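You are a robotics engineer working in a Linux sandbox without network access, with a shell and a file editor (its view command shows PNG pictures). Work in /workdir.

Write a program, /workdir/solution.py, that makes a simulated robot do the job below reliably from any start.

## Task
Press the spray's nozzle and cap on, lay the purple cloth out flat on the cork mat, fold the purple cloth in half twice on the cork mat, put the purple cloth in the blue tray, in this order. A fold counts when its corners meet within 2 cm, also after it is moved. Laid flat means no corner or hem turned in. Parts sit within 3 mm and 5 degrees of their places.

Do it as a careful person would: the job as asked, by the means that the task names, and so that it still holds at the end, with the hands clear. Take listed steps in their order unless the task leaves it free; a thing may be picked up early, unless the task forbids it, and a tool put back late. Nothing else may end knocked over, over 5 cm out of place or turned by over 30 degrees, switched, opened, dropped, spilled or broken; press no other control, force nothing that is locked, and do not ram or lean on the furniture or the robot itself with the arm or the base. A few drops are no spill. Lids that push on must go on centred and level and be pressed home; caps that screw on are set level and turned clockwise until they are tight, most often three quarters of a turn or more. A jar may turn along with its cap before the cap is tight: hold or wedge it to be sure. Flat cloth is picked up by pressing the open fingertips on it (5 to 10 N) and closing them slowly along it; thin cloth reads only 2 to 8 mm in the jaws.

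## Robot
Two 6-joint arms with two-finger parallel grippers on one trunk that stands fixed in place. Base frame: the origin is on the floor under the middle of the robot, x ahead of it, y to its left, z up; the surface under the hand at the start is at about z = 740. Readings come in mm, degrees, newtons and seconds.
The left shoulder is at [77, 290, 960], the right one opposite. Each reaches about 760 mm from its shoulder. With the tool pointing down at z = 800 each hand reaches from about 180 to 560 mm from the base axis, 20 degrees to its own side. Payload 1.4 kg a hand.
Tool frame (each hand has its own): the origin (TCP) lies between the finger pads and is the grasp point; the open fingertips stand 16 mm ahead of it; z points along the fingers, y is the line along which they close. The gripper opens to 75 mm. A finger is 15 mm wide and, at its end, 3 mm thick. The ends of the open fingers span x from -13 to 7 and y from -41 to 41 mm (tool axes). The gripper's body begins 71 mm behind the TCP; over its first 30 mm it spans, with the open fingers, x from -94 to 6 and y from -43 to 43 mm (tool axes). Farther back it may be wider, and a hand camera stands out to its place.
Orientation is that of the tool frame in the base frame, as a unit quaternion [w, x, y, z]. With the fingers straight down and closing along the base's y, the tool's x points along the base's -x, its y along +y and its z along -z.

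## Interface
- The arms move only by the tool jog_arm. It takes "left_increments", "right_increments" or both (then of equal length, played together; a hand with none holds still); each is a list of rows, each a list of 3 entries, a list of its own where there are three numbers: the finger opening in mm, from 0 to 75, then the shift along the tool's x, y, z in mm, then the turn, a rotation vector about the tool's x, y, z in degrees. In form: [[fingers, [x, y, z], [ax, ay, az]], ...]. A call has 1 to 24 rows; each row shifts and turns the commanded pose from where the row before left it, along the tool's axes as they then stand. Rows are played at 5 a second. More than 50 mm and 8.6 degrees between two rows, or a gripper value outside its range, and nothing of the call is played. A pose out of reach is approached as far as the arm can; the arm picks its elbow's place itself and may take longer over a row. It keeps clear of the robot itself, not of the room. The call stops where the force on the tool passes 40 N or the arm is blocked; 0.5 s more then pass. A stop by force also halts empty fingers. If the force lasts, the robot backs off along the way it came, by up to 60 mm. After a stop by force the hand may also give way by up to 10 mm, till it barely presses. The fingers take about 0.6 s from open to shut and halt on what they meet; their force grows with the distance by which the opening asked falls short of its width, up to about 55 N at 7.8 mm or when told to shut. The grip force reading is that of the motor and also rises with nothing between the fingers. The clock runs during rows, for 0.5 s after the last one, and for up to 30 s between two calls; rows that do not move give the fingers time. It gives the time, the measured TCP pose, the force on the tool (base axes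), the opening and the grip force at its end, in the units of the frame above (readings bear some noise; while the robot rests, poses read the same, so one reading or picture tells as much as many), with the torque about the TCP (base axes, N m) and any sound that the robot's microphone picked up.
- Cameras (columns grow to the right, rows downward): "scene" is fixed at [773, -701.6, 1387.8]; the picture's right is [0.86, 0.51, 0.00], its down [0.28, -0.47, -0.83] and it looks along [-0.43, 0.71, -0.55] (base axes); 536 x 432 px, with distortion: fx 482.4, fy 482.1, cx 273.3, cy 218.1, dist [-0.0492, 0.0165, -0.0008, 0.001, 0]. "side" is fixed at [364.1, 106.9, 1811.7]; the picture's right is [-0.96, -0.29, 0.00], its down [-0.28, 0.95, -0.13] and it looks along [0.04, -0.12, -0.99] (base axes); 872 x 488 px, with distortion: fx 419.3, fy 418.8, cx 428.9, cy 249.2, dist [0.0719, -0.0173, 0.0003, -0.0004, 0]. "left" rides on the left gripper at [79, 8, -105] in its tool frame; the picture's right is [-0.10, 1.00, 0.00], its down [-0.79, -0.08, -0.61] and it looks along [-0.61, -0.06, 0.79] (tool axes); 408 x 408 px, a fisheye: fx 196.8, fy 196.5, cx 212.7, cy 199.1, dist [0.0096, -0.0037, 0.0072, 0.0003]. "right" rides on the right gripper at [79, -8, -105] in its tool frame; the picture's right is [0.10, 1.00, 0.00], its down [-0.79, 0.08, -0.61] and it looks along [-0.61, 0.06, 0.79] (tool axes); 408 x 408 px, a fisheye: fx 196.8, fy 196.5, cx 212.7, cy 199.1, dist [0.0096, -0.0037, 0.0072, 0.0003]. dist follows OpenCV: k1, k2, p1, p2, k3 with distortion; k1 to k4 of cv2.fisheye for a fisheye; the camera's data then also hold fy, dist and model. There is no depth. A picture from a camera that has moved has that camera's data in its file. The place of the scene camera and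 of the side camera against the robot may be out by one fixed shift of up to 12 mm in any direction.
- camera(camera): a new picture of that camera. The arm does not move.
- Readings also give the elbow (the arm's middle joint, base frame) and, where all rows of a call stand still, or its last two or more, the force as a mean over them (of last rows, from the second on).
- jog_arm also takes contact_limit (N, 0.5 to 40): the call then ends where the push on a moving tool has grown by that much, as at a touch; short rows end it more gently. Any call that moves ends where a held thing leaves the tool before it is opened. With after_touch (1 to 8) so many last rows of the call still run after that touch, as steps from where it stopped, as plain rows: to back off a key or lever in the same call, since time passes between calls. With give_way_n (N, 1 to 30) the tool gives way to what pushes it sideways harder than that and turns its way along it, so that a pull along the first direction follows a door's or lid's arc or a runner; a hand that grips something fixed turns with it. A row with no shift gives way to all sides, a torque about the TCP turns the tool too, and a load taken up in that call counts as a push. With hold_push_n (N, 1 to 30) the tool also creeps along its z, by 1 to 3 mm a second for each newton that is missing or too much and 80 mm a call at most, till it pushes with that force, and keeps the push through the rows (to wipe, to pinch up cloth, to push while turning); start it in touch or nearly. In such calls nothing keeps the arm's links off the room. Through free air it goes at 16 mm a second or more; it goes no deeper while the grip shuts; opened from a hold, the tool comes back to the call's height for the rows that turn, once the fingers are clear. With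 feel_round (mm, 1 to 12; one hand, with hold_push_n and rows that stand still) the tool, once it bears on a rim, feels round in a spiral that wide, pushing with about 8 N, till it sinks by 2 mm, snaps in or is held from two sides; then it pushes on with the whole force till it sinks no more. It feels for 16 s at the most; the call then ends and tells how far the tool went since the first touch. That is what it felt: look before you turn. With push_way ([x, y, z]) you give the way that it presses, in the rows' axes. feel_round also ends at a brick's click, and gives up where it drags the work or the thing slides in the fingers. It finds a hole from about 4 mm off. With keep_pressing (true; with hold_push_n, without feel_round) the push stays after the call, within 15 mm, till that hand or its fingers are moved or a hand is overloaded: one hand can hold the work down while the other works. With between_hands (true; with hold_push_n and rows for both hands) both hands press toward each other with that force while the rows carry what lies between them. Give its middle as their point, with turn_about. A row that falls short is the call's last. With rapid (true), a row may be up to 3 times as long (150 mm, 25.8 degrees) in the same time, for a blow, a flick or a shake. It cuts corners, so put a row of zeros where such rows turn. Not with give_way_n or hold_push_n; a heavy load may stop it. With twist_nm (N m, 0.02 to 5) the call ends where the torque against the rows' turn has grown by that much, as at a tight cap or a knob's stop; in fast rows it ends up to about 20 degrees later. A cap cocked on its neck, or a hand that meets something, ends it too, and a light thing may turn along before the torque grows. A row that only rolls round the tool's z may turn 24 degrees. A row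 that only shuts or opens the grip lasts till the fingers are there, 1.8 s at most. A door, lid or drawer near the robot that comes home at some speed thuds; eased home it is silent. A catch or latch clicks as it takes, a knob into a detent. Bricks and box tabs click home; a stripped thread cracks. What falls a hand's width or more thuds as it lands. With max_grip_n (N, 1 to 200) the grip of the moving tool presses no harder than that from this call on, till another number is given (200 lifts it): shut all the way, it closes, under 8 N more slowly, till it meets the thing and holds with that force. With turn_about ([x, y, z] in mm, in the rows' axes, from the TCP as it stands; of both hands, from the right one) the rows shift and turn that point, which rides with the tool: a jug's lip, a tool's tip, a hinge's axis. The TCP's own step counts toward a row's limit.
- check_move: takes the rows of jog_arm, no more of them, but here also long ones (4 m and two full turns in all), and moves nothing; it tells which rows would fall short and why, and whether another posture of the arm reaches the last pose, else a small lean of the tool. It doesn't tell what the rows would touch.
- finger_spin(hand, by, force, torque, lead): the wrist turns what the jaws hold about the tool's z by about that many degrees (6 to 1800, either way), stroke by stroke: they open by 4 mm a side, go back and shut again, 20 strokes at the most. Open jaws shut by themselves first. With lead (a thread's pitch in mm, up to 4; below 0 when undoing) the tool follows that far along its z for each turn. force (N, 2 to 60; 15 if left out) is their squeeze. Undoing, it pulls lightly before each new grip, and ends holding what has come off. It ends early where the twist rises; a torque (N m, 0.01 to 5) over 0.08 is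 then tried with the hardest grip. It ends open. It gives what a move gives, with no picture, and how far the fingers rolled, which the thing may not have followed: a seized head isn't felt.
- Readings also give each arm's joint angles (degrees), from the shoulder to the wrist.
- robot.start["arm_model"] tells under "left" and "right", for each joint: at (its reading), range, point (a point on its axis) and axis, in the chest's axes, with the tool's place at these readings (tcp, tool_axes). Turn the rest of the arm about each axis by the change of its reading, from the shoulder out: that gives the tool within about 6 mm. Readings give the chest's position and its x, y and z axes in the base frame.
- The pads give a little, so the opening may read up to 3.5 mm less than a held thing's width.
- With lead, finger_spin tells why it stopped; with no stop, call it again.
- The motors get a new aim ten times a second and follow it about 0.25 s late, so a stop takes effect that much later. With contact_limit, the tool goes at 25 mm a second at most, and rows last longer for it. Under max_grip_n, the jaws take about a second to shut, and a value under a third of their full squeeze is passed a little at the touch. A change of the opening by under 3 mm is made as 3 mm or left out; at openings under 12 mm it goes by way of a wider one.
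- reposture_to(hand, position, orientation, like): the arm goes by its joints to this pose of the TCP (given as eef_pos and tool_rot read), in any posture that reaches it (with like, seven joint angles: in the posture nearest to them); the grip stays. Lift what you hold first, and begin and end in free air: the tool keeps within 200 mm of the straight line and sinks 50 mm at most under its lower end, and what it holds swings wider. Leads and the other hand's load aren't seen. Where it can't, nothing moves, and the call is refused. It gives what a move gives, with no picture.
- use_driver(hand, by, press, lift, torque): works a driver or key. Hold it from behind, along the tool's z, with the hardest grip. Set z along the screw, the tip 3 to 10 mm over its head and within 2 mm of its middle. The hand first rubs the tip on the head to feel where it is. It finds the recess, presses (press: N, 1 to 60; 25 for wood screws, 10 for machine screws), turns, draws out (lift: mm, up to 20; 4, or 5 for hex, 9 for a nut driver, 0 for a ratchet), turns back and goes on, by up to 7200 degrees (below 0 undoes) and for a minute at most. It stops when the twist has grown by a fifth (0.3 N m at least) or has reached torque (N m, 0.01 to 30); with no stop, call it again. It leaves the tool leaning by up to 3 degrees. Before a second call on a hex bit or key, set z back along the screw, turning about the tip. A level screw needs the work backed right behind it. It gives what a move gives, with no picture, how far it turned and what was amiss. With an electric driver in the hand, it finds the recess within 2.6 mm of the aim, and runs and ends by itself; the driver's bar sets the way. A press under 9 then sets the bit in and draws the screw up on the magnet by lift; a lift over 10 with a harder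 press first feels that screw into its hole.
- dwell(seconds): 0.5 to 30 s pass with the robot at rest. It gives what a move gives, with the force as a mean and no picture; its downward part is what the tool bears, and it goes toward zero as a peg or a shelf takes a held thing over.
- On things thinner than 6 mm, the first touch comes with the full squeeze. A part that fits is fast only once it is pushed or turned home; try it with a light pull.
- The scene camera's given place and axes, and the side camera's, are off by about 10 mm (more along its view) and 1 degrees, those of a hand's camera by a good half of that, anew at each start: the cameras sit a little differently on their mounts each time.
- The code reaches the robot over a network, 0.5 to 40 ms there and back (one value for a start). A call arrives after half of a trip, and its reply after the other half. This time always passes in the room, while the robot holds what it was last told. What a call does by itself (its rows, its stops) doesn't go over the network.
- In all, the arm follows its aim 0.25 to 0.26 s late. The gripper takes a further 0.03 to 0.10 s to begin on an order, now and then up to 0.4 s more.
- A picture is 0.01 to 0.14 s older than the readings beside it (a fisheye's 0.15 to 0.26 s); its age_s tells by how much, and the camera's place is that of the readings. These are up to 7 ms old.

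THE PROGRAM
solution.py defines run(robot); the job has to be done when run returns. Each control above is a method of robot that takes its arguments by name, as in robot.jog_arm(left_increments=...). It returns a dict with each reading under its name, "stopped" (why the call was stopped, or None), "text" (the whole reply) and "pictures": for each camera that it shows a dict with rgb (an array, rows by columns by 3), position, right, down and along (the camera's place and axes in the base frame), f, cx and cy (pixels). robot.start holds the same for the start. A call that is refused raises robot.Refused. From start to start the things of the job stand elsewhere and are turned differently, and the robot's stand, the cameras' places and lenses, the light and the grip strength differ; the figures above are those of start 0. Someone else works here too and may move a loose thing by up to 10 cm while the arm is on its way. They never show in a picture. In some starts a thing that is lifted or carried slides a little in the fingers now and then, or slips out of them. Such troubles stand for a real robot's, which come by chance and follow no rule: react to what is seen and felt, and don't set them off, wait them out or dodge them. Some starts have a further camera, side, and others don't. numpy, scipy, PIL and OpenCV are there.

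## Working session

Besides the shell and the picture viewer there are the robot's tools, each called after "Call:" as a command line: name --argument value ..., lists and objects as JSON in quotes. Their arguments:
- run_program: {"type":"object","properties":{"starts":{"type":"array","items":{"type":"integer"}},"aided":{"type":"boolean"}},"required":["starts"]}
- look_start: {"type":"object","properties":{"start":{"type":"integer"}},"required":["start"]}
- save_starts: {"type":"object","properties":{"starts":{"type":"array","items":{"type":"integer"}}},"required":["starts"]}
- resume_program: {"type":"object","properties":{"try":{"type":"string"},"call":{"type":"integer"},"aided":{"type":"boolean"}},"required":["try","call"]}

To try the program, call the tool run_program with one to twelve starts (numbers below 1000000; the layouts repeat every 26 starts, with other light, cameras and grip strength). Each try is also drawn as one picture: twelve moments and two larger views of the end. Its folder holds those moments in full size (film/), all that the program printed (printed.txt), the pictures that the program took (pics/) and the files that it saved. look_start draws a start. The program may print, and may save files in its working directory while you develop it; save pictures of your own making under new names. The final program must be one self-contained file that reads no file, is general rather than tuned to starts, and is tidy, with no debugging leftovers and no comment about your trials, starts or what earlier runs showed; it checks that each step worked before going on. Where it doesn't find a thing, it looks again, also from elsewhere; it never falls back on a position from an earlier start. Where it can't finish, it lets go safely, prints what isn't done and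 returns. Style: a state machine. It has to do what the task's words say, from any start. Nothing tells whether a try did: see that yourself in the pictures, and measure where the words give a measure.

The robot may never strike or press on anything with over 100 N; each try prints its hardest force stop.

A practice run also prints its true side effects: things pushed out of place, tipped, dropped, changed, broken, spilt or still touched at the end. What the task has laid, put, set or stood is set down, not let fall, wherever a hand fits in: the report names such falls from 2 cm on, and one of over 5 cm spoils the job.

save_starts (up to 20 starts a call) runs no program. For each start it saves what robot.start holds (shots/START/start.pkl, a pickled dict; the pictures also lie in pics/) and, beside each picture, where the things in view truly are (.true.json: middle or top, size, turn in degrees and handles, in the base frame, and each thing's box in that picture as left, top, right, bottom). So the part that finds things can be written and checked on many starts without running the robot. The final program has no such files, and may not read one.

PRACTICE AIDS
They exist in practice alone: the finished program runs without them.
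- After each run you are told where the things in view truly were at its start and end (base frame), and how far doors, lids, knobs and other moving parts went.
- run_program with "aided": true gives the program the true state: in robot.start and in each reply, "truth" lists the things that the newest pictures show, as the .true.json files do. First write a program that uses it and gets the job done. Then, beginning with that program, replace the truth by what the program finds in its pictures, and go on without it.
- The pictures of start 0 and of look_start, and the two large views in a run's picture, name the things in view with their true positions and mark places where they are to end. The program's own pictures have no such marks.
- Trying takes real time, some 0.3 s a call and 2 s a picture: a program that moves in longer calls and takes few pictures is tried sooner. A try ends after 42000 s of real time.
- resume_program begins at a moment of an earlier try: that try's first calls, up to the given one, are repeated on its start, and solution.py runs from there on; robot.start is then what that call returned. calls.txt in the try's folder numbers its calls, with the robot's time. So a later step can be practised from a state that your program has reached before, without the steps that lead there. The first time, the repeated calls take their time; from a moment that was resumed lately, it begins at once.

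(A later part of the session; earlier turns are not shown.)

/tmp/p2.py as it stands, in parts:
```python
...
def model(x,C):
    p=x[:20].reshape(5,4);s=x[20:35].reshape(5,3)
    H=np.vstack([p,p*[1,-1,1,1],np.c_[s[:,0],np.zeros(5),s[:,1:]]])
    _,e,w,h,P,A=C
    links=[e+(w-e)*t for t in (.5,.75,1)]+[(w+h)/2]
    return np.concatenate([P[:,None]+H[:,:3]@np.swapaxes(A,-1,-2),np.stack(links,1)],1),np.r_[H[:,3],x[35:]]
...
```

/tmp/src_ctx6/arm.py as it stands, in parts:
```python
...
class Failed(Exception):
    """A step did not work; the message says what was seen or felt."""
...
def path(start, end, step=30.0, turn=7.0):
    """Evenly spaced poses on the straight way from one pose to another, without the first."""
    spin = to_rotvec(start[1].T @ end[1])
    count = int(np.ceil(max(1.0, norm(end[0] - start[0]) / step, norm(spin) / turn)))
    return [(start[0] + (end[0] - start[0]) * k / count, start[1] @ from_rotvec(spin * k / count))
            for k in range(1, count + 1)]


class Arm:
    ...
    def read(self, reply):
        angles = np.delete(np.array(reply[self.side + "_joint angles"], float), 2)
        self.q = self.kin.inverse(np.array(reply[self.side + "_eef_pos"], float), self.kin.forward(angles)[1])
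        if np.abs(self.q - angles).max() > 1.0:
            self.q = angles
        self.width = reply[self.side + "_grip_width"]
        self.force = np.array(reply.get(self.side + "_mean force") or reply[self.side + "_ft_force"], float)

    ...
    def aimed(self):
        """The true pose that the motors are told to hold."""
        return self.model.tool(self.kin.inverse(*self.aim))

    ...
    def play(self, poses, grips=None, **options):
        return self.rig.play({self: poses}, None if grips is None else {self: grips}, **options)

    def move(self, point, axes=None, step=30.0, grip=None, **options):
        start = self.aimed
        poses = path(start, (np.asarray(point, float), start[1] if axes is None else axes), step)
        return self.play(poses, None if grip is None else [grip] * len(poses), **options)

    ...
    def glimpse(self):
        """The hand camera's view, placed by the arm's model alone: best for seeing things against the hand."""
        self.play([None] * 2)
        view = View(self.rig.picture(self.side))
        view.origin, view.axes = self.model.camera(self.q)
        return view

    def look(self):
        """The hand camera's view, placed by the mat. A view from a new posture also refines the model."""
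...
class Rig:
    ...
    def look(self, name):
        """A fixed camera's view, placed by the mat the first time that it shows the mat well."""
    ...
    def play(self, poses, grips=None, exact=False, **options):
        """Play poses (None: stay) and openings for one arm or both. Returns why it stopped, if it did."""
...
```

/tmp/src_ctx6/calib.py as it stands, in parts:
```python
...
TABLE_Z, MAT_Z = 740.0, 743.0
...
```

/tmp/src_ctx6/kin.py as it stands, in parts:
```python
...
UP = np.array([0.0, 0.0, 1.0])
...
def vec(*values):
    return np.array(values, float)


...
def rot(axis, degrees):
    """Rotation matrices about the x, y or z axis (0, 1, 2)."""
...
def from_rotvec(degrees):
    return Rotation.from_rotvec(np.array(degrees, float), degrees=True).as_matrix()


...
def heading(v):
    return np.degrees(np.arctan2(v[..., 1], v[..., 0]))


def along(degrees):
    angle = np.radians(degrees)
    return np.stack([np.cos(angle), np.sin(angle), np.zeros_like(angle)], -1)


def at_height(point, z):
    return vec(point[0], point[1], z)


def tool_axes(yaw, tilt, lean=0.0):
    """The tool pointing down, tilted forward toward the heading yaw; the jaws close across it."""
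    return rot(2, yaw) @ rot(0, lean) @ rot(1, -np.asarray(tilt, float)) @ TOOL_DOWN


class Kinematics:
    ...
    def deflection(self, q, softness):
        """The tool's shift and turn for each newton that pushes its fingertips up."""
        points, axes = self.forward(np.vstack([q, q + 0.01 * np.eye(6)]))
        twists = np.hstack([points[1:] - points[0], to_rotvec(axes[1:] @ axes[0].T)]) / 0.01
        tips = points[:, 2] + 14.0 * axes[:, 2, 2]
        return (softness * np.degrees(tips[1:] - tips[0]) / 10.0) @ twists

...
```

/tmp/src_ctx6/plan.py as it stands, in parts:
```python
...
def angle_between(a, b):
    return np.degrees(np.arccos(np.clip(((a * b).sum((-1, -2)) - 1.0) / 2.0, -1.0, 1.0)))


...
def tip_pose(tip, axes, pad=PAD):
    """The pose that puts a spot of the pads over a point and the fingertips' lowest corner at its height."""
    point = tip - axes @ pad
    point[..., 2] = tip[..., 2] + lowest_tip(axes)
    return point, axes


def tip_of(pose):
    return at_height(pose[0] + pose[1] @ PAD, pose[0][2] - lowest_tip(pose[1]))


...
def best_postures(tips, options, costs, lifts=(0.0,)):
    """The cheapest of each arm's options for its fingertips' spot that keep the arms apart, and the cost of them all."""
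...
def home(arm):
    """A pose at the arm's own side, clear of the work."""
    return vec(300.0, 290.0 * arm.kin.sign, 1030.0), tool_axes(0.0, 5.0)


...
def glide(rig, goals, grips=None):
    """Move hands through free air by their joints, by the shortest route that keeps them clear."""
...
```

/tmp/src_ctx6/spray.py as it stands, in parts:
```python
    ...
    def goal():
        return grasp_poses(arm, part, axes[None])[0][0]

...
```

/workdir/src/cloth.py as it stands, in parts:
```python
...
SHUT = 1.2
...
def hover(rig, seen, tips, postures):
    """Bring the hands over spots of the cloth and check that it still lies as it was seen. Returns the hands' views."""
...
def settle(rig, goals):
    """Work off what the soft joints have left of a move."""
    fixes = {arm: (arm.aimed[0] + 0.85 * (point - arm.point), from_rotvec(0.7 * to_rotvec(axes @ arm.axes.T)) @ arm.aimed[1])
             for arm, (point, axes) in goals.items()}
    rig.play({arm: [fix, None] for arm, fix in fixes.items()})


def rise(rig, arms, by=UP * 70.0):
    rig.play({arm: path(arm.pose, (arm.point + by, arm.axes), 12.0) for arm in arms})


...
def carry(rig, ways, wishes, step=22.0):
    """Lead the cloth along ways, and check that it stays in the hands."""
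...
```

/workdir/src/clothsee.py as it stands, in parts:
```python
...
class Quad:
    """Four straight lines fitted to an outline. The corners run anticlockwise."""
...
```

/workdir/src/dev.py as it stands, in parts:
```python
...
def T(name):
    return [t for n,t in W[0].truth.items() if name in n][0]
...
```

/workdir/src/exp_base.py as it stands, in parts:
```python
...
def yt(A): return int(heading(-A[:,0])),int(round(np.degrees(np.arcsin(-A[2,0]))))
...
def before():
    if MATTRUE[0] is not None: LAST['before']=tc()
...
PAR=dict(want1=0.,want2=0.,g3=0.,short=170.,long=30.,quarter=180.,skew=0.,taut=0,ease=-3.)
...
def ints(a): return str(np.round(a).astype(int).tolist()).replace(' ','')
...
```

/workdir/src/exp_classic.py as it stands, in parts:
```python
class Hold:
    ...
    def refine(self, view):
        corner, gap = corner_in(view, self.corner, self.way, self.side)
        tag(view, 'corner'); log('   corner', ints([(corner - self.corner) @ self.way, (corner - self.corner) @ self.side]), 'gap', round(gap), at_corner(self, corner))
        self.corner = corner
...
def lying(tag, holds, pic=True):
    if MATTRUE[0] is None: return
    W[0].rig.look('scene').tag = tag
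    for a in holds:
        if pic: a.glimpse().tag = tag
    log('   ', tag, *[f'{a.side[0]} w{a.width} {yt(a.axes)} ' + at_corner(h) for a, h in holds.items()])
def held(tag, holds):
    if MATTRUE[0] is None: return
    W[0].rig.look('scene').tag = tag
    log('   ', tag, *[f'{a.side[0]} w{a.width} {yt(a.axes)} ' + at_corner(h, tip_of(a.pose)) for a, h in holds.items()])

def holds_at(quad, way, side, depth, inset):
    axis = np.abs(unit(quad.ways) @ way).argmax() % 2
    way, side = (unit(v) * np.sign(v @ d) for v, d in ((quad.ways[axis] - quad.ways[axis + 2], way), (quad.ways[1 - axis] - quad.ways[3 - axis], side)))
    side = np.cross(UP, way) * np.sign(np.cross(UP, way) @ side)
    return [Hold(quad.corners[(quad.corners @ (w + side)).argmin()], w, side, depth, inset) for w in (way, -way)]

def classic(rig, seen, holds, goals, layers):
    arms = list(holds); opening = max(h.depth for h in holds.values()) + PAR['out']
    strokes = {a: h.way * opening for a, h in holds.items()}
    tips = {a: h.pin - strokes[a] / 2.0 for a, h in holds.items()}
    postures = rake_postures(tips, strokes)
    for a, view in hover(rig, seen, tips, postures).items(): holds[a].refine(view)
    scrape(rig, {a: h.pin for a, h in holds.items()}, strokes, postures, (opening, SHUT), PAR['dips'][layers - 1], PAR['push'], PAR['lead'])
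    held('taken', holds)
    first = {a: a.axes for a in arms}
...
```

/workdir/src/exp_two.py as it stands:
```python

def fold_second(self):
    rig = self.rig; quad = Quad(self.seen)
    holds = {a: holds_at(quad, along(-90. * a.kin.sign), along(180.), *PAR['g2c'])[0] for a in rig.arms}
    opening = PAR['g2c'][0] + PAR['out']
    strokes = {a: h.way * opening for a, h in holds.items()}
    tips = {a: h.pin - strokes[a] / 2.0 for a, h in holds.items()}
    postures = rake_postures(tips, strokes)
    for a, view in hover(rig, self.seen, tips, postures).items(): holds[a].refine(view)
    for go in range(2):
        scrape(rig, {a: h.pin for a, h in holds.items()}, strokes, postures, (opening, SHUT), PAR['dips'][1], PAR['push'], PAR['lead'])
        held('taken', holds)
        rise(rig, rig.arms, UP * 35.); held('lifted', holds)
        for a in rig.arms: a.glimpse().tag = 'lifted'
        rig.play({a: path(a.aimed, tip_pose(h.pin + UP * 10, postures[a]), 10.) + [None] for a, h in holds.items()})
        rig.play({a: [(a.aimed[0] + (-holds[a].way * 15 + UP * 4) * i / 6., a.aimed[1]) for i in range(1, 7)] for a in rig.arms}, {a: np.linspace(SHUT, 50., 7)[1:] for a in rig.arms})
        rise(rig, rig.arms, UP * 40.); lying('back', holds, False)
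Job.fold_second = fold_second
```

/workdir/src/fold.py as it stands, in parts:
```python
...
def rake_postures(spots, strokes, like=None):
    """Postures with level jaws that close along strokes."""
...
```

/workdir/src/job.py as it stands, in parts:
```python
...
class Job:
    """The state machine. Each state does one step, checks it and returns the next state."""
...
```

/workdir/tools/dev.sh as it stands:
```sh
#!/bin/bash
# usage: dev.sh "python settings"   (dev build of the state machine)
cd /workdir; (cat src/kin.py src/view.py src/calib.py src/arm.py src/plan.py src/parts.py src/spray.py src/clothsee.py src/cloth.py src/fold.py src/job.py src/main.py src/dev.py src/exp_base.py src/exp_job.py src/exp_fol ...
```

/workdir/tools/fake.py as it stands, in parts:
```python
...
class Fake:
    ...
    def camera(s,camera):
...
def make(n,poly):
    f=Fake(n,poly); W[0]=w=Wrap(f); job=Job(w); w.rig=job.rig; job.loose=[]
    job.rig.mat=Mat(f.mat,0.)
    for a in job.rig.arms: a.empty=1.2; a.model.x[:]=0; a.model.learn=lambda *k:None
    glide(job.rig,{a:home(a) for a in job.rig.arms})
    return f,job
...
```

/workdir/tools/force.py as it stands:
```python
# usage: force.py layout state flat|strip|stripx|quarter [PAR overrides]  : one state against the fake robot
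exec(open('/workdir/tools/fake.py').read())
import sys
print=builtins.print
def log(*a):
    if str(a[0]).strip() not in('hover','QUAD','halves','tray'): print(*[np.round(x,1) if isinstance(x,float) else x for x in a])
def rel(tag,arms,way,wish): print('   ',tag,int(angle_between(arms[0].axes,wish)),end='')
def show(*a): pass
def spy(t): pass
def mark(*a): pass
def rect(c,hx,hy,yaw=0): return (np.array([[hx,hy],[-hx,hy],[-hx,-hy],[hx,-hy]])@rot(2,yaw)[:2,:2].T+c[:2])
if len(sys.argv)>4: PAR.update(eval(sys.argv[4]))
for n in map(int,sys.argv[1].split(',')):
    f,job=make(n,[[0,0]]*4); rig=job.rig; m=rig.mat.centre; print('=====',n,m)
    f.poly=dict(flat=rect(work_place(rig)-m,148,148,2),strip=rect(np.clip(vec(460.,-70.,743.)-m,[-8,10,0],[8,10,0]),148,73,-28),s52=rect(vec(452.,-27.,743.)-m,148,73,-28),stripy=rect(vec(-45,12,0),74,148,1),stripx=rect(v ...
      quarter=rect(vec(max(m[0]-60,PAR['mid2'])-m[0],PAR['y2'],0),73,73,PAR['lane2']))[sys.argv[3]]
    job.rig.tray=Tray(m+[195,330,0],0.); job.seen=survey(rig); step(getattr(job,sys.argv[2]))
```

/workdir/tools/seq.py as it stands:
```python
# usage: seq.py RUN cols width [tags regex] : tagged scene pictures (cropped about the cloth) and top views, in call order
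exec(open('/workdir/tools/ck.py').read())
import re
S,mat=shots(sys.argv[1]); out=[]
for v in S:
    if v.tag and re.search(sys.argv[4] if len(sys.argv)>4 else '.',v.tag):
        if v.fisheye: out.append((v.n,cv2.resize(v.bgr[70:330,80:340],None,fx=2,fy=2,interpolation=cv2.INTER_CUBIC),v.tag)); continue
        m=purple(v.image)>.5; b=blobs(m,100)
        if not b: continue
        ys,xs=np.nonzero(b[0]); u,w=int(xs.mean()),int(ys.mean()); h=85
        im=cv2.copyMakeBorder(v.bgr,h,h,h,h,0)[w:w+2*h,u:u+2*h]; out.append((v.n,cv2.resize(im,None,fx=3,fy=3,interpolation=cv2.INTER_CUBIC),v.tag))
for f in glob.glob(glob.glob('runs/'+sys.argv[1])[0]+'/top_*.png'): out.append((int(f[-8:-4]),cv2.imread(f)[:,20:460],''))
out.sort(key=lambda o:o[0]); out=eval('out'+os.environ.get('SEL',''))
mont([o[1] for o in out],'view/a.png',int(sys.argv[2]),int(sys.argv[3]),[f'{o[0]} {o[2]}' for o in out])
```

```bash
cd /workdir; for r in runs/06[7-9]*; do echo == $r; grep -v "hover\|TEXT\|STATE\|END\|postures" $r/dev.txt | cut -c1-220 | head -30; done
```

```text
== runs/067_start3
[269] VARIANT {'g2c': (24.0, 20.0)}
[280]    corner [1,1] gap 4 0:[2,1,1] 1:[3,11,8]
[280]    corner [0,-2] gap 2 2:[5,6,12] 3:[3,1,2]
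[284]    scrape [('l', '[-1,-1,0]', 7.0, 13), ('r', '[-7,2,-1]', 1.7, 15)]
[285]     taken l w7.0 (-1, 14) 0:[-9,-19,1] 1:[-5,-10,9] r w1.7 (-3, 14) 2:[-4,-14,19] 3:[-9,-21,3]
[287]     lifted l w1.7 (0, 14) 0:[-10,-16,1] 1:[-2,-9,6] r w1.7 (-3, 14) 2:[-2,-12,15] 3:[-12,-18,-29]
[295]     back l w50.4 (0, 15) 0:[3,2,4] 1:[9,5,14] r w49.8 (-2, 15) 2:[2,5,16] 3:[3,1,1]
[299]    scrape [('l', '[2,0,-1]', 3.9, 13), ('r', '[0,0,-1]', 3.4, 11)]
[300]     taken l w3.9 (-1, 14) 0:[-4,-16,17] 1:[-3,-14,19] r w3.4 (-2, 15) 2:[-1,-24,8] 3:[-2,-21,2]
[302]     lifted l w2.2 (-1, 14) 0:[-3,-14,14] 1:[-2,-13,15] r w1.7 (-2, 15) 2:[-1,-23,4] 3:[-13,-23,-29]
[310]     back l w49.6 (-1, 15) 0:[3,0,5] 1:[10,3,11] r w50.4 (-2, 15) 2:[5,1,15] 3:[8,-7,1]
== runs/068_start3
[269] VARIANT {'g2c': (31.0, 20.0)}
[280]    corner [0,1] gap 5 0:[3,1,1] 1:[3,11,8]
[280]    corner [-1,-2] gap 2 2:[5,6,12] 3:[3,1,2]
[284]    scrape [('l', '[-1,-1,-1]', 2.8, 14), ('r', '[-1,2,-1]', 7.6, 15)]
[285]     taken l w2.8 (-1, 14) 0:[-4,-12,15] 1:[-5,2,17] r w7.6 (-3, 14) 2:[-2,-14,18] 3:[-7,-19,2]
[287]     lifted l w2.8 (0, 15) 0:[-2,-10,13] 1:[-2,3,14] r w1.7 (-3, 14) 2:[-1,-15,14] 3:[-21,-19,-29]
[295]     back l w49.8 (0, 15) 0:[3,2,2] 1:[15,16,21] r w49.8 (-2, 15) 2:[11,2,19] 3:[5,-1,1]
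[299]    scrape [('l', '[2,1,-1]', 5.3, 10), ('r', '[-1,3,-2]', 6.2, 15)]
[300]     taken l w5.3 (-1, 15) 0:[-3,-13,16] 1:[-4,1,19] r w6.2 (-2, 14) 2:[-1,-21,17] 3:[-10,-22,3]
[302]     lifted l w2.8 (-1, 15) 0:[-3,-13,14] 1:[-3,2,16] r w2.0 (-2, 14) 2:[-2,-23,8] 3:[-8,-19,-10]
[310]     back l w50.1 (-1, 15) 0:[5,-2,4] 1:[14,15,17] r w50.1 (-2, 15) 2:[12,-2,15] 3:[3,3,1]
== runs/069_start3
[269] VARIANT {'g2c': (24.0, 20.0), 'dips': (0, 3.6), 'push': 12.0}
[280]    corner [0,1] gap 4 0:[3,0,1] 1:[3,10,8]
[280]    corner [0,-2] gap 2 2:[4,5,12] 3:[3,0,2]
[284]    scrape [('l', '[-3,-2,-2]', 8.4, 19), ('r', '[-8,2,-2]', 5.0, 20)]
[285]     taken l w8.4 (0, 14) 0:[-8,-23,3] 1:[-6,-13,8] r w5.0 (-3, 14) 2:[-4,-15,19] 3:[-9,-21,3]
[287]     lifted l w1.7 (0, 15) 0:[-10,-21,-28] 1:[-1,-11,3] r w1.7 (-3, 14) 2:[-1,-14,15] 3:[-13,-18,-29]
[295]     back l w50.1 (-1, 15) 0:[6,-1,1] 1:[11,3,8] r w49.8 (-2, 15) 2:[-2,3,15] 3:[1,-1,1]
[299]    scrape [('l', '[-3,-1,-1]', 6.7, 17), ('r', '[-5,1,-2]', 3.6, 19)]
[300]     taken l w6.7 (0, 14) 0:[-13,-22,2] 1:[-5,-18,7] r w3.6 (-3, 14) 2:[-4,-18,19] 3:[-7,-23,4]
[302]     lifted l w1.7 (-1, 15) 0:[-13,-21,-30] 1:[-1,-17,4] r w1.7 (-3, 15) 2:[-2,-15,15] 3:[-13,-24,-28]
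[310]     back l w50.1 (-1, 15) 0:[5,-2,1] 1:[10,-3,5] r w50.4 (-2, 15) 2:[-1,-1,15] 3:[5,-6,2]
```

```bash
cd /workdir
cat > /tmp/feas.py <<'E'
exec(open('/workdir/tools/fake.py').read())
print=builtins.print
f,job=make(3,[[0,0]]*4); rig=job.rig; L,R=rig.arms
tl=np.arange(-35.,71.,5.)
def opts(yaws,leans=(0.,)):
    P=[(y,t,l) for y in yaws for t in tl for l in leans]
    return np.array([rot(0,l)@tool_axes(y,t) for y,t,l in P]),np.array(P)
for T,C in((L,R),(R,L)):
  for xT in (480,502):
    for y in (-200,-150,-100,-50,0,50,100,150,200):
        tips={T:vec(xT,y,745),C:vec(xT-118,y,745)}; out=[]
        for yc,lt,lc in(([0.],(0.,),(0.,)),([-30.,-15,0,15,30],(0.,),(0.,)),([-30.,-15,0,15,30],np.arange(-30.,31,10),np.arange(-50.,51,10))):
            (oT,pT),(oC,pC)=opts([0.],lt),opts(yc,lc)
            post,cost=best_postures(tips,{T:oT,C:oC},{T:np.abs(pT[:,1])*2+np.abs(pT[:,2])*2,C:np.abs(pC).sum(1)*.5})
            g=lambda o,p,a: p[angle_between(o,post[a]).argmin()].astype(int).tolist()
            out.append(f"T{g(oT,pT,T)[1:]} C{g(oC,pC,C)}".ljust(30) if cost<1000 else '-'.ljust(30))
        print('T',T.side[0],xT,str(y).ljust(5),*out)
E
tools/py /tmp/feas.py
```

```text
T l 480 -200  -                              -                              -                             
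T l 480 -150  -                              -                              T[10, -30] C[0, 10, 30]       
T l 480 -100  -                              -                              T[5, -30] C[0, 15, 30]        
T l 480 -50   -                              -                              T[0, -30] C[0, 15, 30]        
T l 480 0     -                              -                              T[-5, -30] C[0, 10, 30]       
T l 480 50    -                              -                              T[-5, -30] C[0, 5, 40]        
T l 480 100   T[-5, 0] C[0, 50, 0]           T[-5, 0] C[0, 50, 0]           T[-5, -30] C[0, 5, 40]        
T l 480 150   T[-5, 0] C[0, 50, 0]           T[-5, 0] C[0, 50, 0]           T[0, -30] C[0, 20, 40]        
T l 480 200   T[-5, 0] C[0, 50, 0]           T[-10, 0] C[15, 50, 0]         T[-10, -10] C[0, 40, 40]      
T l 502 -200  -                              -                              -                             
T l 502 -150  -                              -                              -                             
T l 502 -100  -                              -                              T[10, -30] C[0, 10, 30]       
T l 502 -50   -                              -                              T[5, -30] C[0, 5, 30]         
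T l 502 0     -                              -                              T[0, -30] C[0, 5, 40]         
T l 502 50    -                              -                              T[0, -30] C[0, 15, 40]        
T l 502 100   T[0, 0] C[0, 50, 0]            T[0, 0] C[0, 50, 0]            T[0, -30] C[0, 20, 40]        
T l 502 150   T[0, 0] C[0, 50, 0]            T[0, 0] C[0, 50, 0]            T[-5, -20] C[0, 30, 40]       
T l 502 200   T[0, 0] C[0, 50, 0]            T[0, 0] C[0, 50, 0]            T[-5, -20] C[0, 30, 40]       
T r 480 -200  T[-5, 0] C[0, 50, 0]           T[-10, 0] C[-15, 50, 0]        T[-10, 10] C[0, 40, -40]      
T r 480 -150  T[-5, 0] C[0, 50, 0]           T[-5, 0] C[0, 50, 0]           T[0, 30] C[0, 20, -40]        
T r 480 -100  T[-5, 0] C[0, 50, 0]           T[-5, 0] C[0, 50, 0]           T[-5, 30] C[0, 5, -40]        
T r 480 -50   -                              -                              T[-5, 30] C[0, 5, -40]        
T r 480 0     -                              -                              T[-5, 30] C[0, 15, -30]       
T r 480 50    -                              -                              T[0, 30] C[0, 15, -30]        
T r 480 100   -                              -                              T[5, 30] C[0, 5, -30]         
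T r 480 150   -                              -                              T[10, 30] C[0, 10, -30]       
T r 480 200   -                              -                              -                             
T r 502 -200  T[0, 0] C[0, 50, 0]            T[0, 0] C[0, 50, 0]            T[-5, 20] C[0, 30, -40]       
T r 502 -150  T[0, 0] C[0, 50, 0]            T[0, 0] C[0, 50, 0]            T[-5, 20] C[0, 30, -40]       
T r 502 -100  T[0, 0] C[0, 50, 0]            T[0, 0] C[0, 50, 0]            T[0, 30] C[0, 20, -40]        
T r 502 -50   -                              -                              T[-5, 30] C[0, 5, -40]        
T r 502 0     -                              -                              T[0, 30] C[0, 5, -40]         
T r 502 50    -                              -                              T[5, 30] C[0, 15, -30]        
T r 502 100   -                              -                              T[10, 30] C[0, 10, -30]       
T r 502 150   -                              -                              -                             
T r 502 200   -                              -                              -                             
```

```bash
cd /workdir; python3 - <<'E'
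s=open('src/exp_classic.py').read()
s=s[:s.index('def classic(')]
s+='''
def scrape(rig, holds, postures, dip):
    def pose(arm, opening, height, ahead=0.0, share=1.0):
        way = holds[arm].way
        axes = from_rotvec(np.cross(way, UP) * np.degrees(share * dip / max(opening, 20.0))) @ postures[arm]
        return tip_pose(holds[arm].pin + way * (ahead - opening / 2.0) + UP * (height - dip / 2.0), axes)

    def command(arm, goal, force):
        give = arm.kin.deflection(arm.q, arm.LINK_GIVE + arm.MOTOR_GIVE) * -force
        (point, axes), (aim, aim_axes) = hovers[arm], arm.aimed
        return goal[0] + aim - point + give[:3], from_rotvec(give[3:]) @ aim_axes @ axes.T @ goal[1]

    first, push = max(h.depth for h in holds.values()) + PAR['out'], PAR['push']
    hovers = {arm: pose(arm, first, PAR['hov']) for arm in holds}
    rig.play({arm: path(arm.aimed, hovers[arm], 15.0) + [None] for arm in holds}, dict.fromkeys(holds, [first]))
    for _ in range(2):
        settle(rig, hovers)
    rows = [(first, 6.0, 0.0, 1., 0.0), (first, 2.0, 0.0, 1., 0.0), (first, 2.0, 0.0, 1., push / 2.0)] + [(first, 2.0, 0.0, 1., push)] * 3
    for k, opening in enumerate(np.linspace(first, SHUT, 9)[1:]):
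        share = np.interp(opening, PAR['ramp'], (PAR['endpush'], 1.0))
        rows.append((opening, 2.0, PAR['lead'] * min(k + 1, 3) / 3.0 * share, share, push * share))
    rig.play({arm: [command(arm, pose(arm, *row[:4]), row[4]) for row in rows] + [None] * 3 for arm in holds},
             dict.fromkeys(holds, [row[0] for row in rows]), exact=True, max_grip_n=200.0)
    log('   scrape', [(arm.side[0], ints(rot(2, -heading(h.way)) @ (tip_of(arm.pose) - h.pin)), arm.width, round(arm.force[2])) for arm, h in holds.items()])

def take(rig, seen, holds, layers):
    tips = {a: h.pin - h.way * (h.depth + PAR['out']) / 2.0 for a, h in holds.items()}
    postures = rake_postures(tips, {a: h.way for a, h in holds.items()})
    for a, view in hover(rig, seen, tips, postures).items(): holds[a].refine(view)
    scrape(rig, holds, postures, PAR['dips'][layers - 1])
    held('taken', holds)

def unroll(rig, goals, layers):
    def pose(a, opening, onward, height):
        g, axes = goals[a], base[a]
        return tip_pose(start[a] - g.way * onward + UP * height - axes[:, 1] * np.sign(axes[:, 1] @ g.way) * opening / 2.0, axes)
    def fix(a, p): return p[0] + a.aimed[0] - now[a][0], p[1] @ now[a][1].T @ a.aimed[1]
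    now = {a: a.pose for a in goals}; base = {a: a.axes for a in goals}; start = {a: at_height(tip_of(a.pose), MAT_Z) for a in goals}
    h0 = {a: tip_of(a.pose)[2] - MAT_Z for a in goals}
    ro, back, sweep, hs = PAR['ro'], PAR['back'], PAR['sweep'], PAR['hs'] + 2.5 * layers
    rows = [(SHUT + (ro - SHUT) * k / 5, -back * k / 5, k / 5) for k in range(1, 6)] + [(ro, -back, 1.)] + [(ro, s, 1.) for s in np.linspace(-back, sweep, 9)[1:]]
    rig.play({a: [fix(a, pose(a, o, s, h0[a] + (hs - h0[a]) * t)) for o, s, t in rows] for a in goals}, dict.fromkeys(goals, [r[0] for r in rows]), exact=True)
    log('   swept', [(ints(rot(2, -heading(-g.way)) @ (a.point - pose(a, ro, sweep, hs)[0])), round(a.force[2])) for a, g in goals.items()])
    rise(rig, list(goals), UP * 60.)
    lying('unrolled', goals)

def swing(rig, holds, goals, layers, pull, leans):
    arms = list(holds)
    first = {a: tool_axes(heading(-a.axes[:, 0]) if layers == 1 else 0., 15. if layers == 1 else 10.) for a in arms}
    start = {a: at_height(tip_of(a.pose), MAT_Z) for a in arms}
    def wish(a): return from_rotvec(np.cross(UP, holds[a].way) * leans[a]) @ first[a]
    carry(rig, {a: [start[a] - holds[a].way * pull * k / 3 + UP * 22. for k in (.1, 1, 2, 3)] for a in arms}, {a: [wish(a)] * 4 for a in arms}, 14.)
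    for a in arms: start[a] = start[a] - holds[a].way * pull; goals[a].corner = goals[a].corner - holds[a].way * max(pull - 8., 0.)
    held('pulled', holds)
    def targets(): return {a: g.pin - g.way * PAR['overs'][layers - 1] for a, g in goals.items()}
    def go(stages, step=16.):
        end = targets()
        carry(rig, {a: [start[a] + (end[a] - start[a]) * s + UP * h for s, h in stages] for a in arms}, {a: [wish(a)] * len(stages) for a in arms}, step)
    top = PAR['top']
    go([(.04, 35.), (.2, .62 * top), (.42, top)]); held('apex', holds)
    if layers == 2: arms[0].glimpse().tag = 'apex'
    go([(.6, .85 * top), (.74, .6 * top)]); held('late', holds)
    for a in arms: goals[a].refine(a.glimpse())
    height = PAR['hx'] + layers * 2.
    go([(.9, 32.), (1., height)], 10.)
    settle(rig, {a: tip_pose(p + UP * height, a.aimed[1]) for a, p in targets().items()})
    lying('down', goals, False)

def fold_first(self):
    before(); rig = self.rig; quad = Quad(self.seen)
    pairs = {a: holds_at(quad, along(0.), along(-90. * a.kin.sign), *PAR['g1c']) for a in rig.arms}
    holds, goals = ({a: p[k] for a, p in pairs.items()} for k in (0, 1))
    take(rig, self.seen, holds, 1)
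    swing(rig, holds, goals, 1, PAR['pulls'][0], dict.fromkeys(holds, 0.))
    unroll(rig, goals, 1)
    return self.check_first

LEANS = np.array([rot(0, lean) @ tool_axes(0.0, tilt) for lean in range(0, 66, 5) for tilt in range(-10, 56, 5)])
def fold_second(self):
    rig, left, right = self.rig, self.left, self.right; quad = Quad(self.seen)
    pairs = {left: holds_at(quad, along(-90.), along(180.), *PAR['g2c']), right: holds_at(quad, along(-90.), along(0.), *PAR['g2r'])}
    holds, goals = ({a: p[k] for a, p in pairs.items()} for k in (0, 1))
    take(rig, self.seen, {right: holds[right]}, 2)
    h = holds[left]
    tips = {left: h.pin - h.way * 15., right: at_height(tip_of(right.pose), MAT_Z + 14.)}
    tilts = np.arange(-15., 41., 2.5)
    options = {left: tool_axes(np.full_like(tilts, heading(h.way) + 90.), tilts), right: LEANS}
    postures, cost = best_postures(tips, options, {left: np.abs(tilts - 8.) * 2., right: angle_between(LEANS, right.axes) * .5})
    log('   postures', yt(postures[left]), int(angle_between(postures[right], right.axes)), cost)
    if cost > 1000.: raise Failed('no room')
    right.move(*tip_pose(tips[right], right.aimed[1]))
    carry(rig, {right: [tips[right]]}, {right: [postures[right]]})
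    glide(rig, {left: tip_pose(tips[left] + UP * 115., postures[left])})
    left.move(*tip_pose(tips[left] + UP * 70., postures[left]))
    view = left.look(); view.origin, view.axes = left.model.camera(left.q); h.refine(view)
    scrape(rig, {left: h}, postures, PAR['dips'][1]); held('taken', holds)
    swing(rig, holds, goals, 2, PAR['pulls'][1], {left: -20., right: 40.})
    unroll(rig, {left: goals[left]}, 2)
    glide(rig, {left: home(left)})
    carry(rig, {right: [tip_of(right.aimed)]}, {right: [tool_axes(0., 15.)]})
    unroll(rig, {right: goals[right]}, 2)
    return self.check_second
Job.fold_first, Job.fold_second = fold_first, fold_second
PAR.update(pulls=(110., 80.), g1c=(24., 14.), g2c=(31., 20.), g2r=(31., 14.), out=10., dips=(1.3, 2.6), push=7., overs=(7., 7.), top=115., hx=8., ramp=(4., 16.), endpush=.25, ro=40., back=6., sweep=35., hs=3.)
'''
open('src/exp_classic.py','w').write(s)
E
EXTRA="src/exp_classic.py" tools/dev.sh "$(cat /tmp/fl)"; tools/py tools/force.py 3,1 fold_second stripy 2>&1 | tail -30;  tools/py tools/force.py 3 fold_first flat 2>&1 | tail -8
```

```text
===== 3 [488. -20. 743.]
   postures [(0, 20)] 11
   corner [-2,-1] gap 1 
   scrape [('r', '[2,-1,-1]', 2.5, 0)]
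   postures (0, -2) 62 63.4
   FAKE out of reach left [475.8 162.7 926.7] -2.1
   corner [-2,0] gap 0 
   scrape [('l', '[0,0,-1]', 2.5, 0)]
   corner [-70,0] gap 1 
   corner [-70,1] gap 1 
   FAKE out of reach left [ 498.9 -157.7  777.3] -2.6
   swept [('[-3,-4,0]', 0)]
   swept [('[0,0,0]', 0)]
>> fold_second -> check_second cpu 2.8
===== 1 [538. -70. 743.]
   postures [(0, 18)] 9
   corner [-2,1] gap 2 
   scrape [('r', '[2,-1,-1]', 2.5, 0)]
   postures (0, -5) 58 1099.7
FAILED fold_second no room
   corner [-1,-2] gap 1 
   corner [-1,-3] gap 1 
   scrape [('l', '[0,1,1]', 2.5, 0), ('r', '[0,-1,1]', 2.5, 0)]
   corner [-71,-3] gap 1 
   corner [-71,-2] gap 1 
   FAKE out of reach left [574.2 137.3 766.5] -2.6
   swept [('[-40,13,-4]', 0), ('[-10,-3,-1]', 0)]
>> fold_first -> check_first cpu 2.8
```

```bash
cd /workdir; sed -i 's/tips\[left\] + UP \* 115., postures/tips[left] + UP * 85., postures/' src/exp_classic.py; EXTRA="src/exp_classic.py" tools/dev.sh "$(cat /tmp/fl);CHECK=('stow_cloth',);TAG='n';VARIANTS=[{},dict(g2c=(44.,20.),g2r=(40.,14.),sweep=55.,ro=50.,overs=(7,2))]"
```

```text
(no output)
```

Call:
resume_program --try "061_start3" --call 269 --aided true

```text
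start 3: the program ran to its end; ended at 449 s after 58 calls; force stops 0; side effects: none; picture: runs/070_start3/film.png
truly, at the start (base frame, mm): screen spray bottle middle [352.0, -407.0, 797.0], turned -98.0 degrees; black spray nozzle middle [435.0, -234.0, 748.0], turned -66.0 degrees; teal spray cap middle [425.0, -281.0, 753.0], turned -25.0 degrees; purple cloth middle [435.0, 336.0, 760.0], its own corners [[512.0, 374.0, 743.0], [502.0, 288.0, 742.0], [373.0, 289.0, 741.0], [401.0, 379.0, 793.0]], 24% lying open; cork mat top [488.0, -20.0, 743.0], turned -90.0 degrees; blue tray top [683.0, 310.0, 744.0], turned -90.0 degrees; new display middle [441.0, -406.0, 755.0], turned -90.0 degrees; cracked display middle [508.0, -557.0, 775.0], turned -90.0 degrees; blue keypad cover middle [508.0, -583.0, 777.0], turned -90.0 degrees; small parts board middle [513.0, -406.0, 746.0], turned -90.0 degrees
truly, at the end (base frame, mm): screen spray bottle middle [352.0, -407.0, 797.0], turned -98.0 degrees; black spray nozzle middle [435.0, -234.0, 748.0], turned -66.0 degrees; teal spray cap middle [425.0, -281.0, 753.0], turned -25.0 degrees; purple cloth middle [374.0, -26.0, 750.0], its own corners [[421.0, -116.0, 750.0], [345.0, -28.0, 747.0], [438.0, -99.0, 746.0], [471.0, -80.0, 744.0]], 28% lying open; cork mat top [488.0, -20.0, 743.0], turned -90.0 degrees; blue tray top [683.0, 310.0, 744.0], turned -90.0 degrees; new display middle [441.0, -406.0, 755.0], turned -90.0 degrees; small parts board middle [513.0, -406.0, 746.0], turned -90.0 degrees; blue tray middle [683.0, 310.0, 755.0], turned -90.0 degrees
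```

Call:
resume_program --try "061_start3" --call 269 --aided true

```text
start 3: the program ran to its end; ended at 448 s after 58 calls; force stops 0; side effects: none; picture: runs/071_start3/film.png
truly, at the start (base frame, mm): screen spray bottle middle [352.0, -407.0, 797.0], turned -98.0 degrees; black spray nozzle middle [435.0, -234.0, 748.0], turned -66.0 degrees; teal spray cap middle [425.0, -281.0, 753.0], turned -25.0 degrees; purple cloth middle [435.0, 336.0, 760.0], its own corners [[512.0, 374.0, 743.0], [502.0, 288.0, 742.0], [373.0, 289.0, 741.0], [401.0, 379.0, 793.0]], 24% lying open; cork mat top [488.0, -20.0, 743.0], turned -90.0 degrees; blue tray top [683.0, 310.0, 744.0], turned -90.0 degrees; new display middle [441.0, -406.0, 755.0], turned -90.0 degrees; cracked display middle [508.0, -557.0, 775.0], turned -90.0 degrees; blue keypad cover middle [508.0, -583.0, 777.0], turned -90.0 degrees; small parts board middle [513.0, -406.0, 746.0], turned -90.0 degrees
truly, at the end (base frame, mm): screen spray bottle middle [352.0, -407.0, 797.0], turned -98.0 degrees; black spray nozzle middle [435.0, -234.0, 748.0], turned -66.0 degrees; teal spray cap middle [425.0, -281.0, 753.0], turned -25.0 degrees; purple cloth middle [409.0, -61.0, 748.0], its own corners [[458.0, -129.0, 765.0], [442.0, -153.0, 749.0], [491.0, -113.0, 751.0], [493.0, -118.0, 744.0]], 27% lying open; cork mat top [488.0, -20.0, 743.0], turned -90.0 degrees; blue tray top [683.0, 310.0, 744.0], turned -90.0 degrees; new display middle [441.0, -406.0, 755.0], turned -90.0 degrees; small parts board middle [513.0, -406.0, 746.0], turned -90.0 degrees; blue tray middle [683.0, 310.0, 755.0], turned -90.0 degrees
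```

```bash
cd /workdir; for r in runs/07[0-1]*; do echo == $r; grep -v "hover\|STATE\|END" $r/dev.txt | cut -c1-220 | head -30; done; tools/py tools/seq.py 070_start3 6 260
```

```text
== runs/070_start3
[269] VARIANT {}
[274]    postures [(-2, 22)] 12
[275] TEXT right hand out of reach, approached as far as the arm can: row 11 (row 11: the arm would meet the other arm; short by 17.0 mm and 1.0 degrees)
[278]    corner [-3,3] gap 3 
[282]    scrape [('r', '[-3,-2,1]', 4.8, 6)]
[283]     taken r w4.8 (-2, 23) 
[283]    postures (-2, 5) 58 113.96
[289]    corner [-11,17] gap 4 0:[0,-1,1] 1:[53,6,13]
[293]    scrape [('l', '[5,4,3]', 1.7, 1)]
[294]     taken l w1.7 (-3, 6) 0:[-12,-25,1] 1:[23,-9,11] r w2.5 (-19, 27) 
[296]     pulled l w1.7 (4, -1) 0:[-11,-22,-7] 1:[39,-11,-14] r w2.5 (-6, 10) 
[298]     apex l w1.7 (4, -3) 0:[-14,-20,-8] r w2.5 (-8, 9) 
[302]     late l w1.7 (3, -3) 0:[-13,-20,-7] r w2.5 (-7, 9) 1:[-7,14,-60]
[304]    corner [26,-41] gap 1 
[306]    corner [26,-37] gap 5 
[309]     down l w1.7 (2, -8) 0:[29,47,6] r w2.5 (-13, 23) 
[310] TEXT left hand out of reach, approached as far as the arm can: row 13 (row 13: the arm is stretched; short by 6.0 mm and 0.0 degrees)
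[310]    swept [('[-26,48,-5]', 0)]
[311] TEXT left hand out of reach, approached as far as the arm can: row 1 (row 1: the arm is stretched; short by 38.0 mm and 6.0 degrees)
[314]     unrolled l w39.8 (6, 9) 
[317]    swept [('[1,-7,3]', 6)]
[321]     unrolled r w40.3 (3, -1) 1:[28,15,4]
[326]    QUAD fold2 area 0.27 sides [178.7 145.  153.4 142.5] gaps [ 6.7 25.5  5.9  1.6] wob 20.5
[326]    TRUE fold2 0.28 top 770.0 sides [116. 117.  38.  62.] z [7. 4. 3. 1.]
[326]    MISS2 fold2 max 136 first ['[76,-88,3]', '[33,19,-2]'] second ['[50,36,-6]', '[93,-71,-1]']
[327] CHECKPOINT stow_cloth t 449.4 call 327
== runs/071_start3
[269] VARIANT {'g2c': (44.0, 20.0), 'g2r': (40.0, 14.0), 'sweep': 55.0, 'ro': 50.0, 'overs': (7, 2)}
[274]    postures [(-2, 20)] 11
[278]    corner [-2,4] gap 3 
[282]    scrape [('r', '[2,-2,1]', 3.6, 2)]
[283]     taken r w3.6 (-2, 20) 
[283]    postures (-2, 5) 60 112.2
[289]    corner [-1,30] gap 7 0:[-1,3,1] 1:[3,22,9]
[293]    scrape [('l', '[6,4,4]', 2.8, 1)]
[294]     taken l w2.8 (-2, 6) 0:[-2,-12,6] 1:[-2,3,23] r w3.4 (-19, 27) 
[296]     pulled l w2.8 (-10, -1) 0:[-1,-13,2] 1:[-9,0,20] r w3.4 (-23, 19) 
[298]     apex l w2.8 (2, -2) 0:[-4,-11,2] 1:[-14,2,17] r w3.4 (-8, 10) 
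[302]     late l w2.8 (3, -3) 0:[-2,-11,3] 1:[-13,3,19] r w3.4 (-8, 9) 
[304]    corner [33,-52] gap 1 2:[-24,73,12]
[306]    corner [8,-9] gap 5 
[309]     down l w2.8 (3, 4) 0:[32,40,19] r w3.4 (-11, 22) 
[310] TEXT left hand out of reach, approached as far as the arm can: row 9 (row 9: the arm is stretched; short by 7.0 mm and 0.0 degrees)
[310]    swept [('[-59,58,6]', 1)]
[314]     unrolled l w50.1 (9, 32) 
[317]    swept [('[-5,-4,6]', 8)]
[321]     unrolled r w49.6 (1, 0) 
[326]    QUAD fold2 area 0.26 sides [159.4 164.1 150.5 136.3] gaps [10.4 29.3  8.3  2.3] wob 20.1
[326]    TRUE fold2 0.27 top 767.0 sides [33. 63.  9. 42.] z [22.  6.  8.  1.]
[326]    MISS2 fold2 max 63 first ['[16,24,16]', '[2,-5,-7]'] second ['[35,11,-21]', '[49,40,2]']
[327] CHECKPOINT stow_cloth t 447.8 call 327
```

View /workdir/view/a.png

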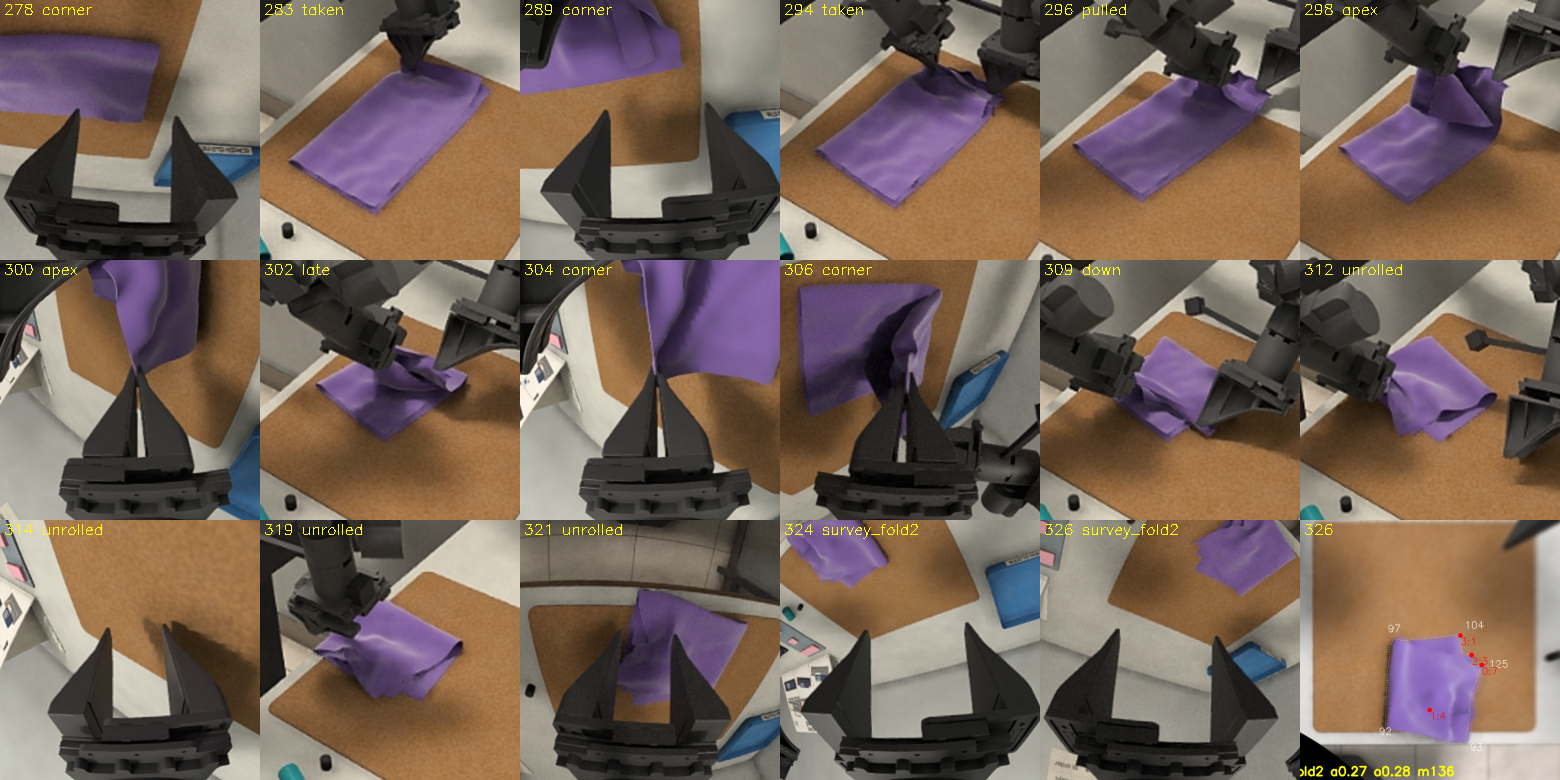

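```bash
cd /workdir
python3 - <<'E'
s=open('src/exp_classic.py').read()
s=s.replace("""        axes = from_rotvec(np.cross(way, UP) * np.degrees(share * dip / max(opening, 20.0))) @ postures[arm]
        return tip_pose(holds[arm].pin + way * (ahead - opening / 2.0) + UP * (height - dip / 2.0), axes)
""","""        d = share * dip - PAR['rake_up'] * np.interp(holds[arm].depth - opening, PAR['up_at'], (0., 1., 0.))
        axes = from_rotvec(np.cross(way, UP) * np.degrees(d / max(opening, 16.0))) @ postures[arm]
        return tip_pose(holds[arm].pin + way * (ahead - opening / 2.0) + UP * (height - (dip + d - share * dip) / 2.0), axes)
""").replace("PAR.update(pulls","PAR.update(rake_up=0., up_at=(3., 11., 26.), pulls").replace("np.linspace(first, SHUT, 9)[1:]):","np.linspace(first, SHUT, 10)[1:]):")
open('src/exp_classic.py','w').write(s)
s=open('src/exp_two.py').read()
s=s.replace("scrape(rig, {a: h.pin for a, h in holds.items()}, strokes, postures, (opening, SHUT), PAR['dips'][1], PAR['push'], PAR['lead'])\n        held('taken', holds)","scrape(rig, holds, postures, PAR['dips'][1])").replace("        for a in rig.arms: a.glimpse().tag = 'lifted'\n","")
open('src/exp_two.py','w').write(s)
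E
EXTRA="src/exp_classic.py src/exp_two.py" tools/dev.sh "$(cat /tmp/fl)"; tools/py tools/force.py 3 fold_second stripy "dict(rake_up=6.)" 2>&1 | tail -3
EXTRA="src/exp_classic.py src/exp_two.py" tools/dev.sh "$(cat /tmp/fl);TAG='o';VARIANTS=[dict(g2c=(26.,18.)),dict(g2c=(32.,18.)),dict(g2c=(26.,18.),dips=(0,1.7)),dict(g2c=(27.,18.),rake_up=7.)]"
```

```text
   scrape [('l', '[0,-1,-1]', 2.5, 0), ('r', '[0,1,-1]', 2.5, 0)]
   scrape [('l', '[0,-1,-1]', 2.5, 0), ('r', '[0,1,-1]', 2.5, 0)]
>> fold_second -> None cpu 0.6
```

Call:
resume_program --try "061_start3" --call 269 --aided true

```text
start 3: the program ran to its end; ended at 417 s after 31 calls; force stops 0; side effects: none; picture: runs/072_start3/film.png
truly, at the start (base frame, mm): screen spray bottle middle [352.0, -407.0, 797.0], turned -98.0 degrees; black spray nozzle middle [435.0, -234.0, 748.0], turned -66.0 degrees; teal spray cap middle [425.0, -281.0, 753.0], turned -25.0 degrees; purple cloth middle [435.0, 336.0, 760.0], its own corners [[512.0, 374.0, 743.0], [502.0, 288.0, 742.0], [373.0, 289.0, 741.0], [401.0, 379.0, 793.0]], 24% lying open; cork mat top [488.0, -20.0, 743.0], turned -90.0 degrees; blue tray top [683.0, 310.0, 744.0], turned -90.0 degrees; new display middle [441.0, -406.0, 755.0], turned -90.0 degrees; cracked display middle [508.0, -557.0, 775.0], turned -90.0 degrees; blue keypad cover middle [508.0, -583.0, 777.0], turned -90.0 degrees; small parts board middle [513.0, -406.0, 746.0], turned -90.0 degrees
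truly, at the end (base frame, mm): screen spray bottle middle [352.0, -407.0, 797.0], turned -98.0 degrees; black spray nozzle middle [435.0, -234.0, 748.0], turned -66.0 degrees; teal spray cap middle [425.0, -281.0, 753.0], turned -25.0 degrees; purple cloth middle [450.0, -9.0, 747.0], its own corners [[521.0, 134.0, 744.0], [509.0, 127.0, 751.0], [515.0, -148.0, 761.0], [521.0, -148.0, 744.0]], 49% lying open; cork mat top [488.0, -20.0, 743.0], turned -90.0 degrees; blue tray top [683.0, 310.0, 744.0], turned -90.0 degrees; blue tray middle [683.0, 310.0, 755.0], turned -90.0 degrees; small parts board middle [513.0, -406.0, 746.0], turned -90.0 degrees; new display middle [441.0, -406.0, 755.0], turned -90.0 degrees; cracked display middle [508.0, -557.0, 775.0], turned -90.0 degrees; blue keypad cover middle [508.0, -583.0, 777.0], turned -90.0 degrees
```

Call:
resume_program --try "061_start3" --call 269 --aided true

```text
start 3: the program ran to its end; ended at 417 s after 31 calls; force stops 0; side effects: none; picture: runs/073_start3/film.png
truly, at the start (base frame, mm): screen spray bottle middle [352.0, -407.0, 797.0], turned -98.0 degrees; black spray nozzle middle [435.0, -234.0, 748.0], turned -66.0 degrees; teal spray cap middle [425.0, -281.0, 753.0], turned -25.0 degrees; purple cloth middle [435.0, 336.0, 760.0], its own corners [[512.0, 374.0, 743.0], [502.0, 288.0, 742.0], [373.0, 289.0, 741.0], [401.0, 379.0, 793.0]], 24% lying open; cork mat top [488.0, -20.0, 743.0], turned -90.0 degrees; blue tray top [683.0, 310.0, 744.0], turned -90.0 degrees; new display middle [441.0, -406.0, 755.0], turned -90.0 degrees; cracked display middle [508.0, -557.0, 775.0], turned -90.0 degrees; blue keypad cover middle [508.0, -583.0, 777.0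], turned -90.0 degrees; small parts board middle [513.0, -406.0, 746.0], turned -90.0 degrees
truly, at the end (base frame, mm): screen spray bottle middle [352.0, -407.0, 797.0], turned -98.0 degrees; black spray nozzle middle [435.0, -234.0, 748.0], turned -66.0 degrees; teal spray cap middle [425.0, -281.0, 753.0], turned -25.0 degrees; purple cloth middle [455.0, -8.0, 748.0], its own corners [[521.0, 136.0, 753.0], [511.0, 128.0, 759.0], [517.0, -146.0, 762.0], [520.0, -149.0, 745.0]], 46% lying open; cork mat top [488.0, -20.0, 743.0], turned -90.0 degrees; blue tray top [683.0, 310.0, 744.0], turned -90.0 degrees; blue tray middle [683.0, 310.0, 755.0], turned -90.0 degrees; small parts board middle [513.0, -406.0, 746.0], turned -90.0 degrees; new display middle [441.0, -406.0, 755.0], turned -90.0 degrees; cracked display middle [508.0, -557.0, 775.0], turned -90.0 degrees; blue keypad cover middle [508.0, -583.0, 777.0], turned -90.0 degrees
```

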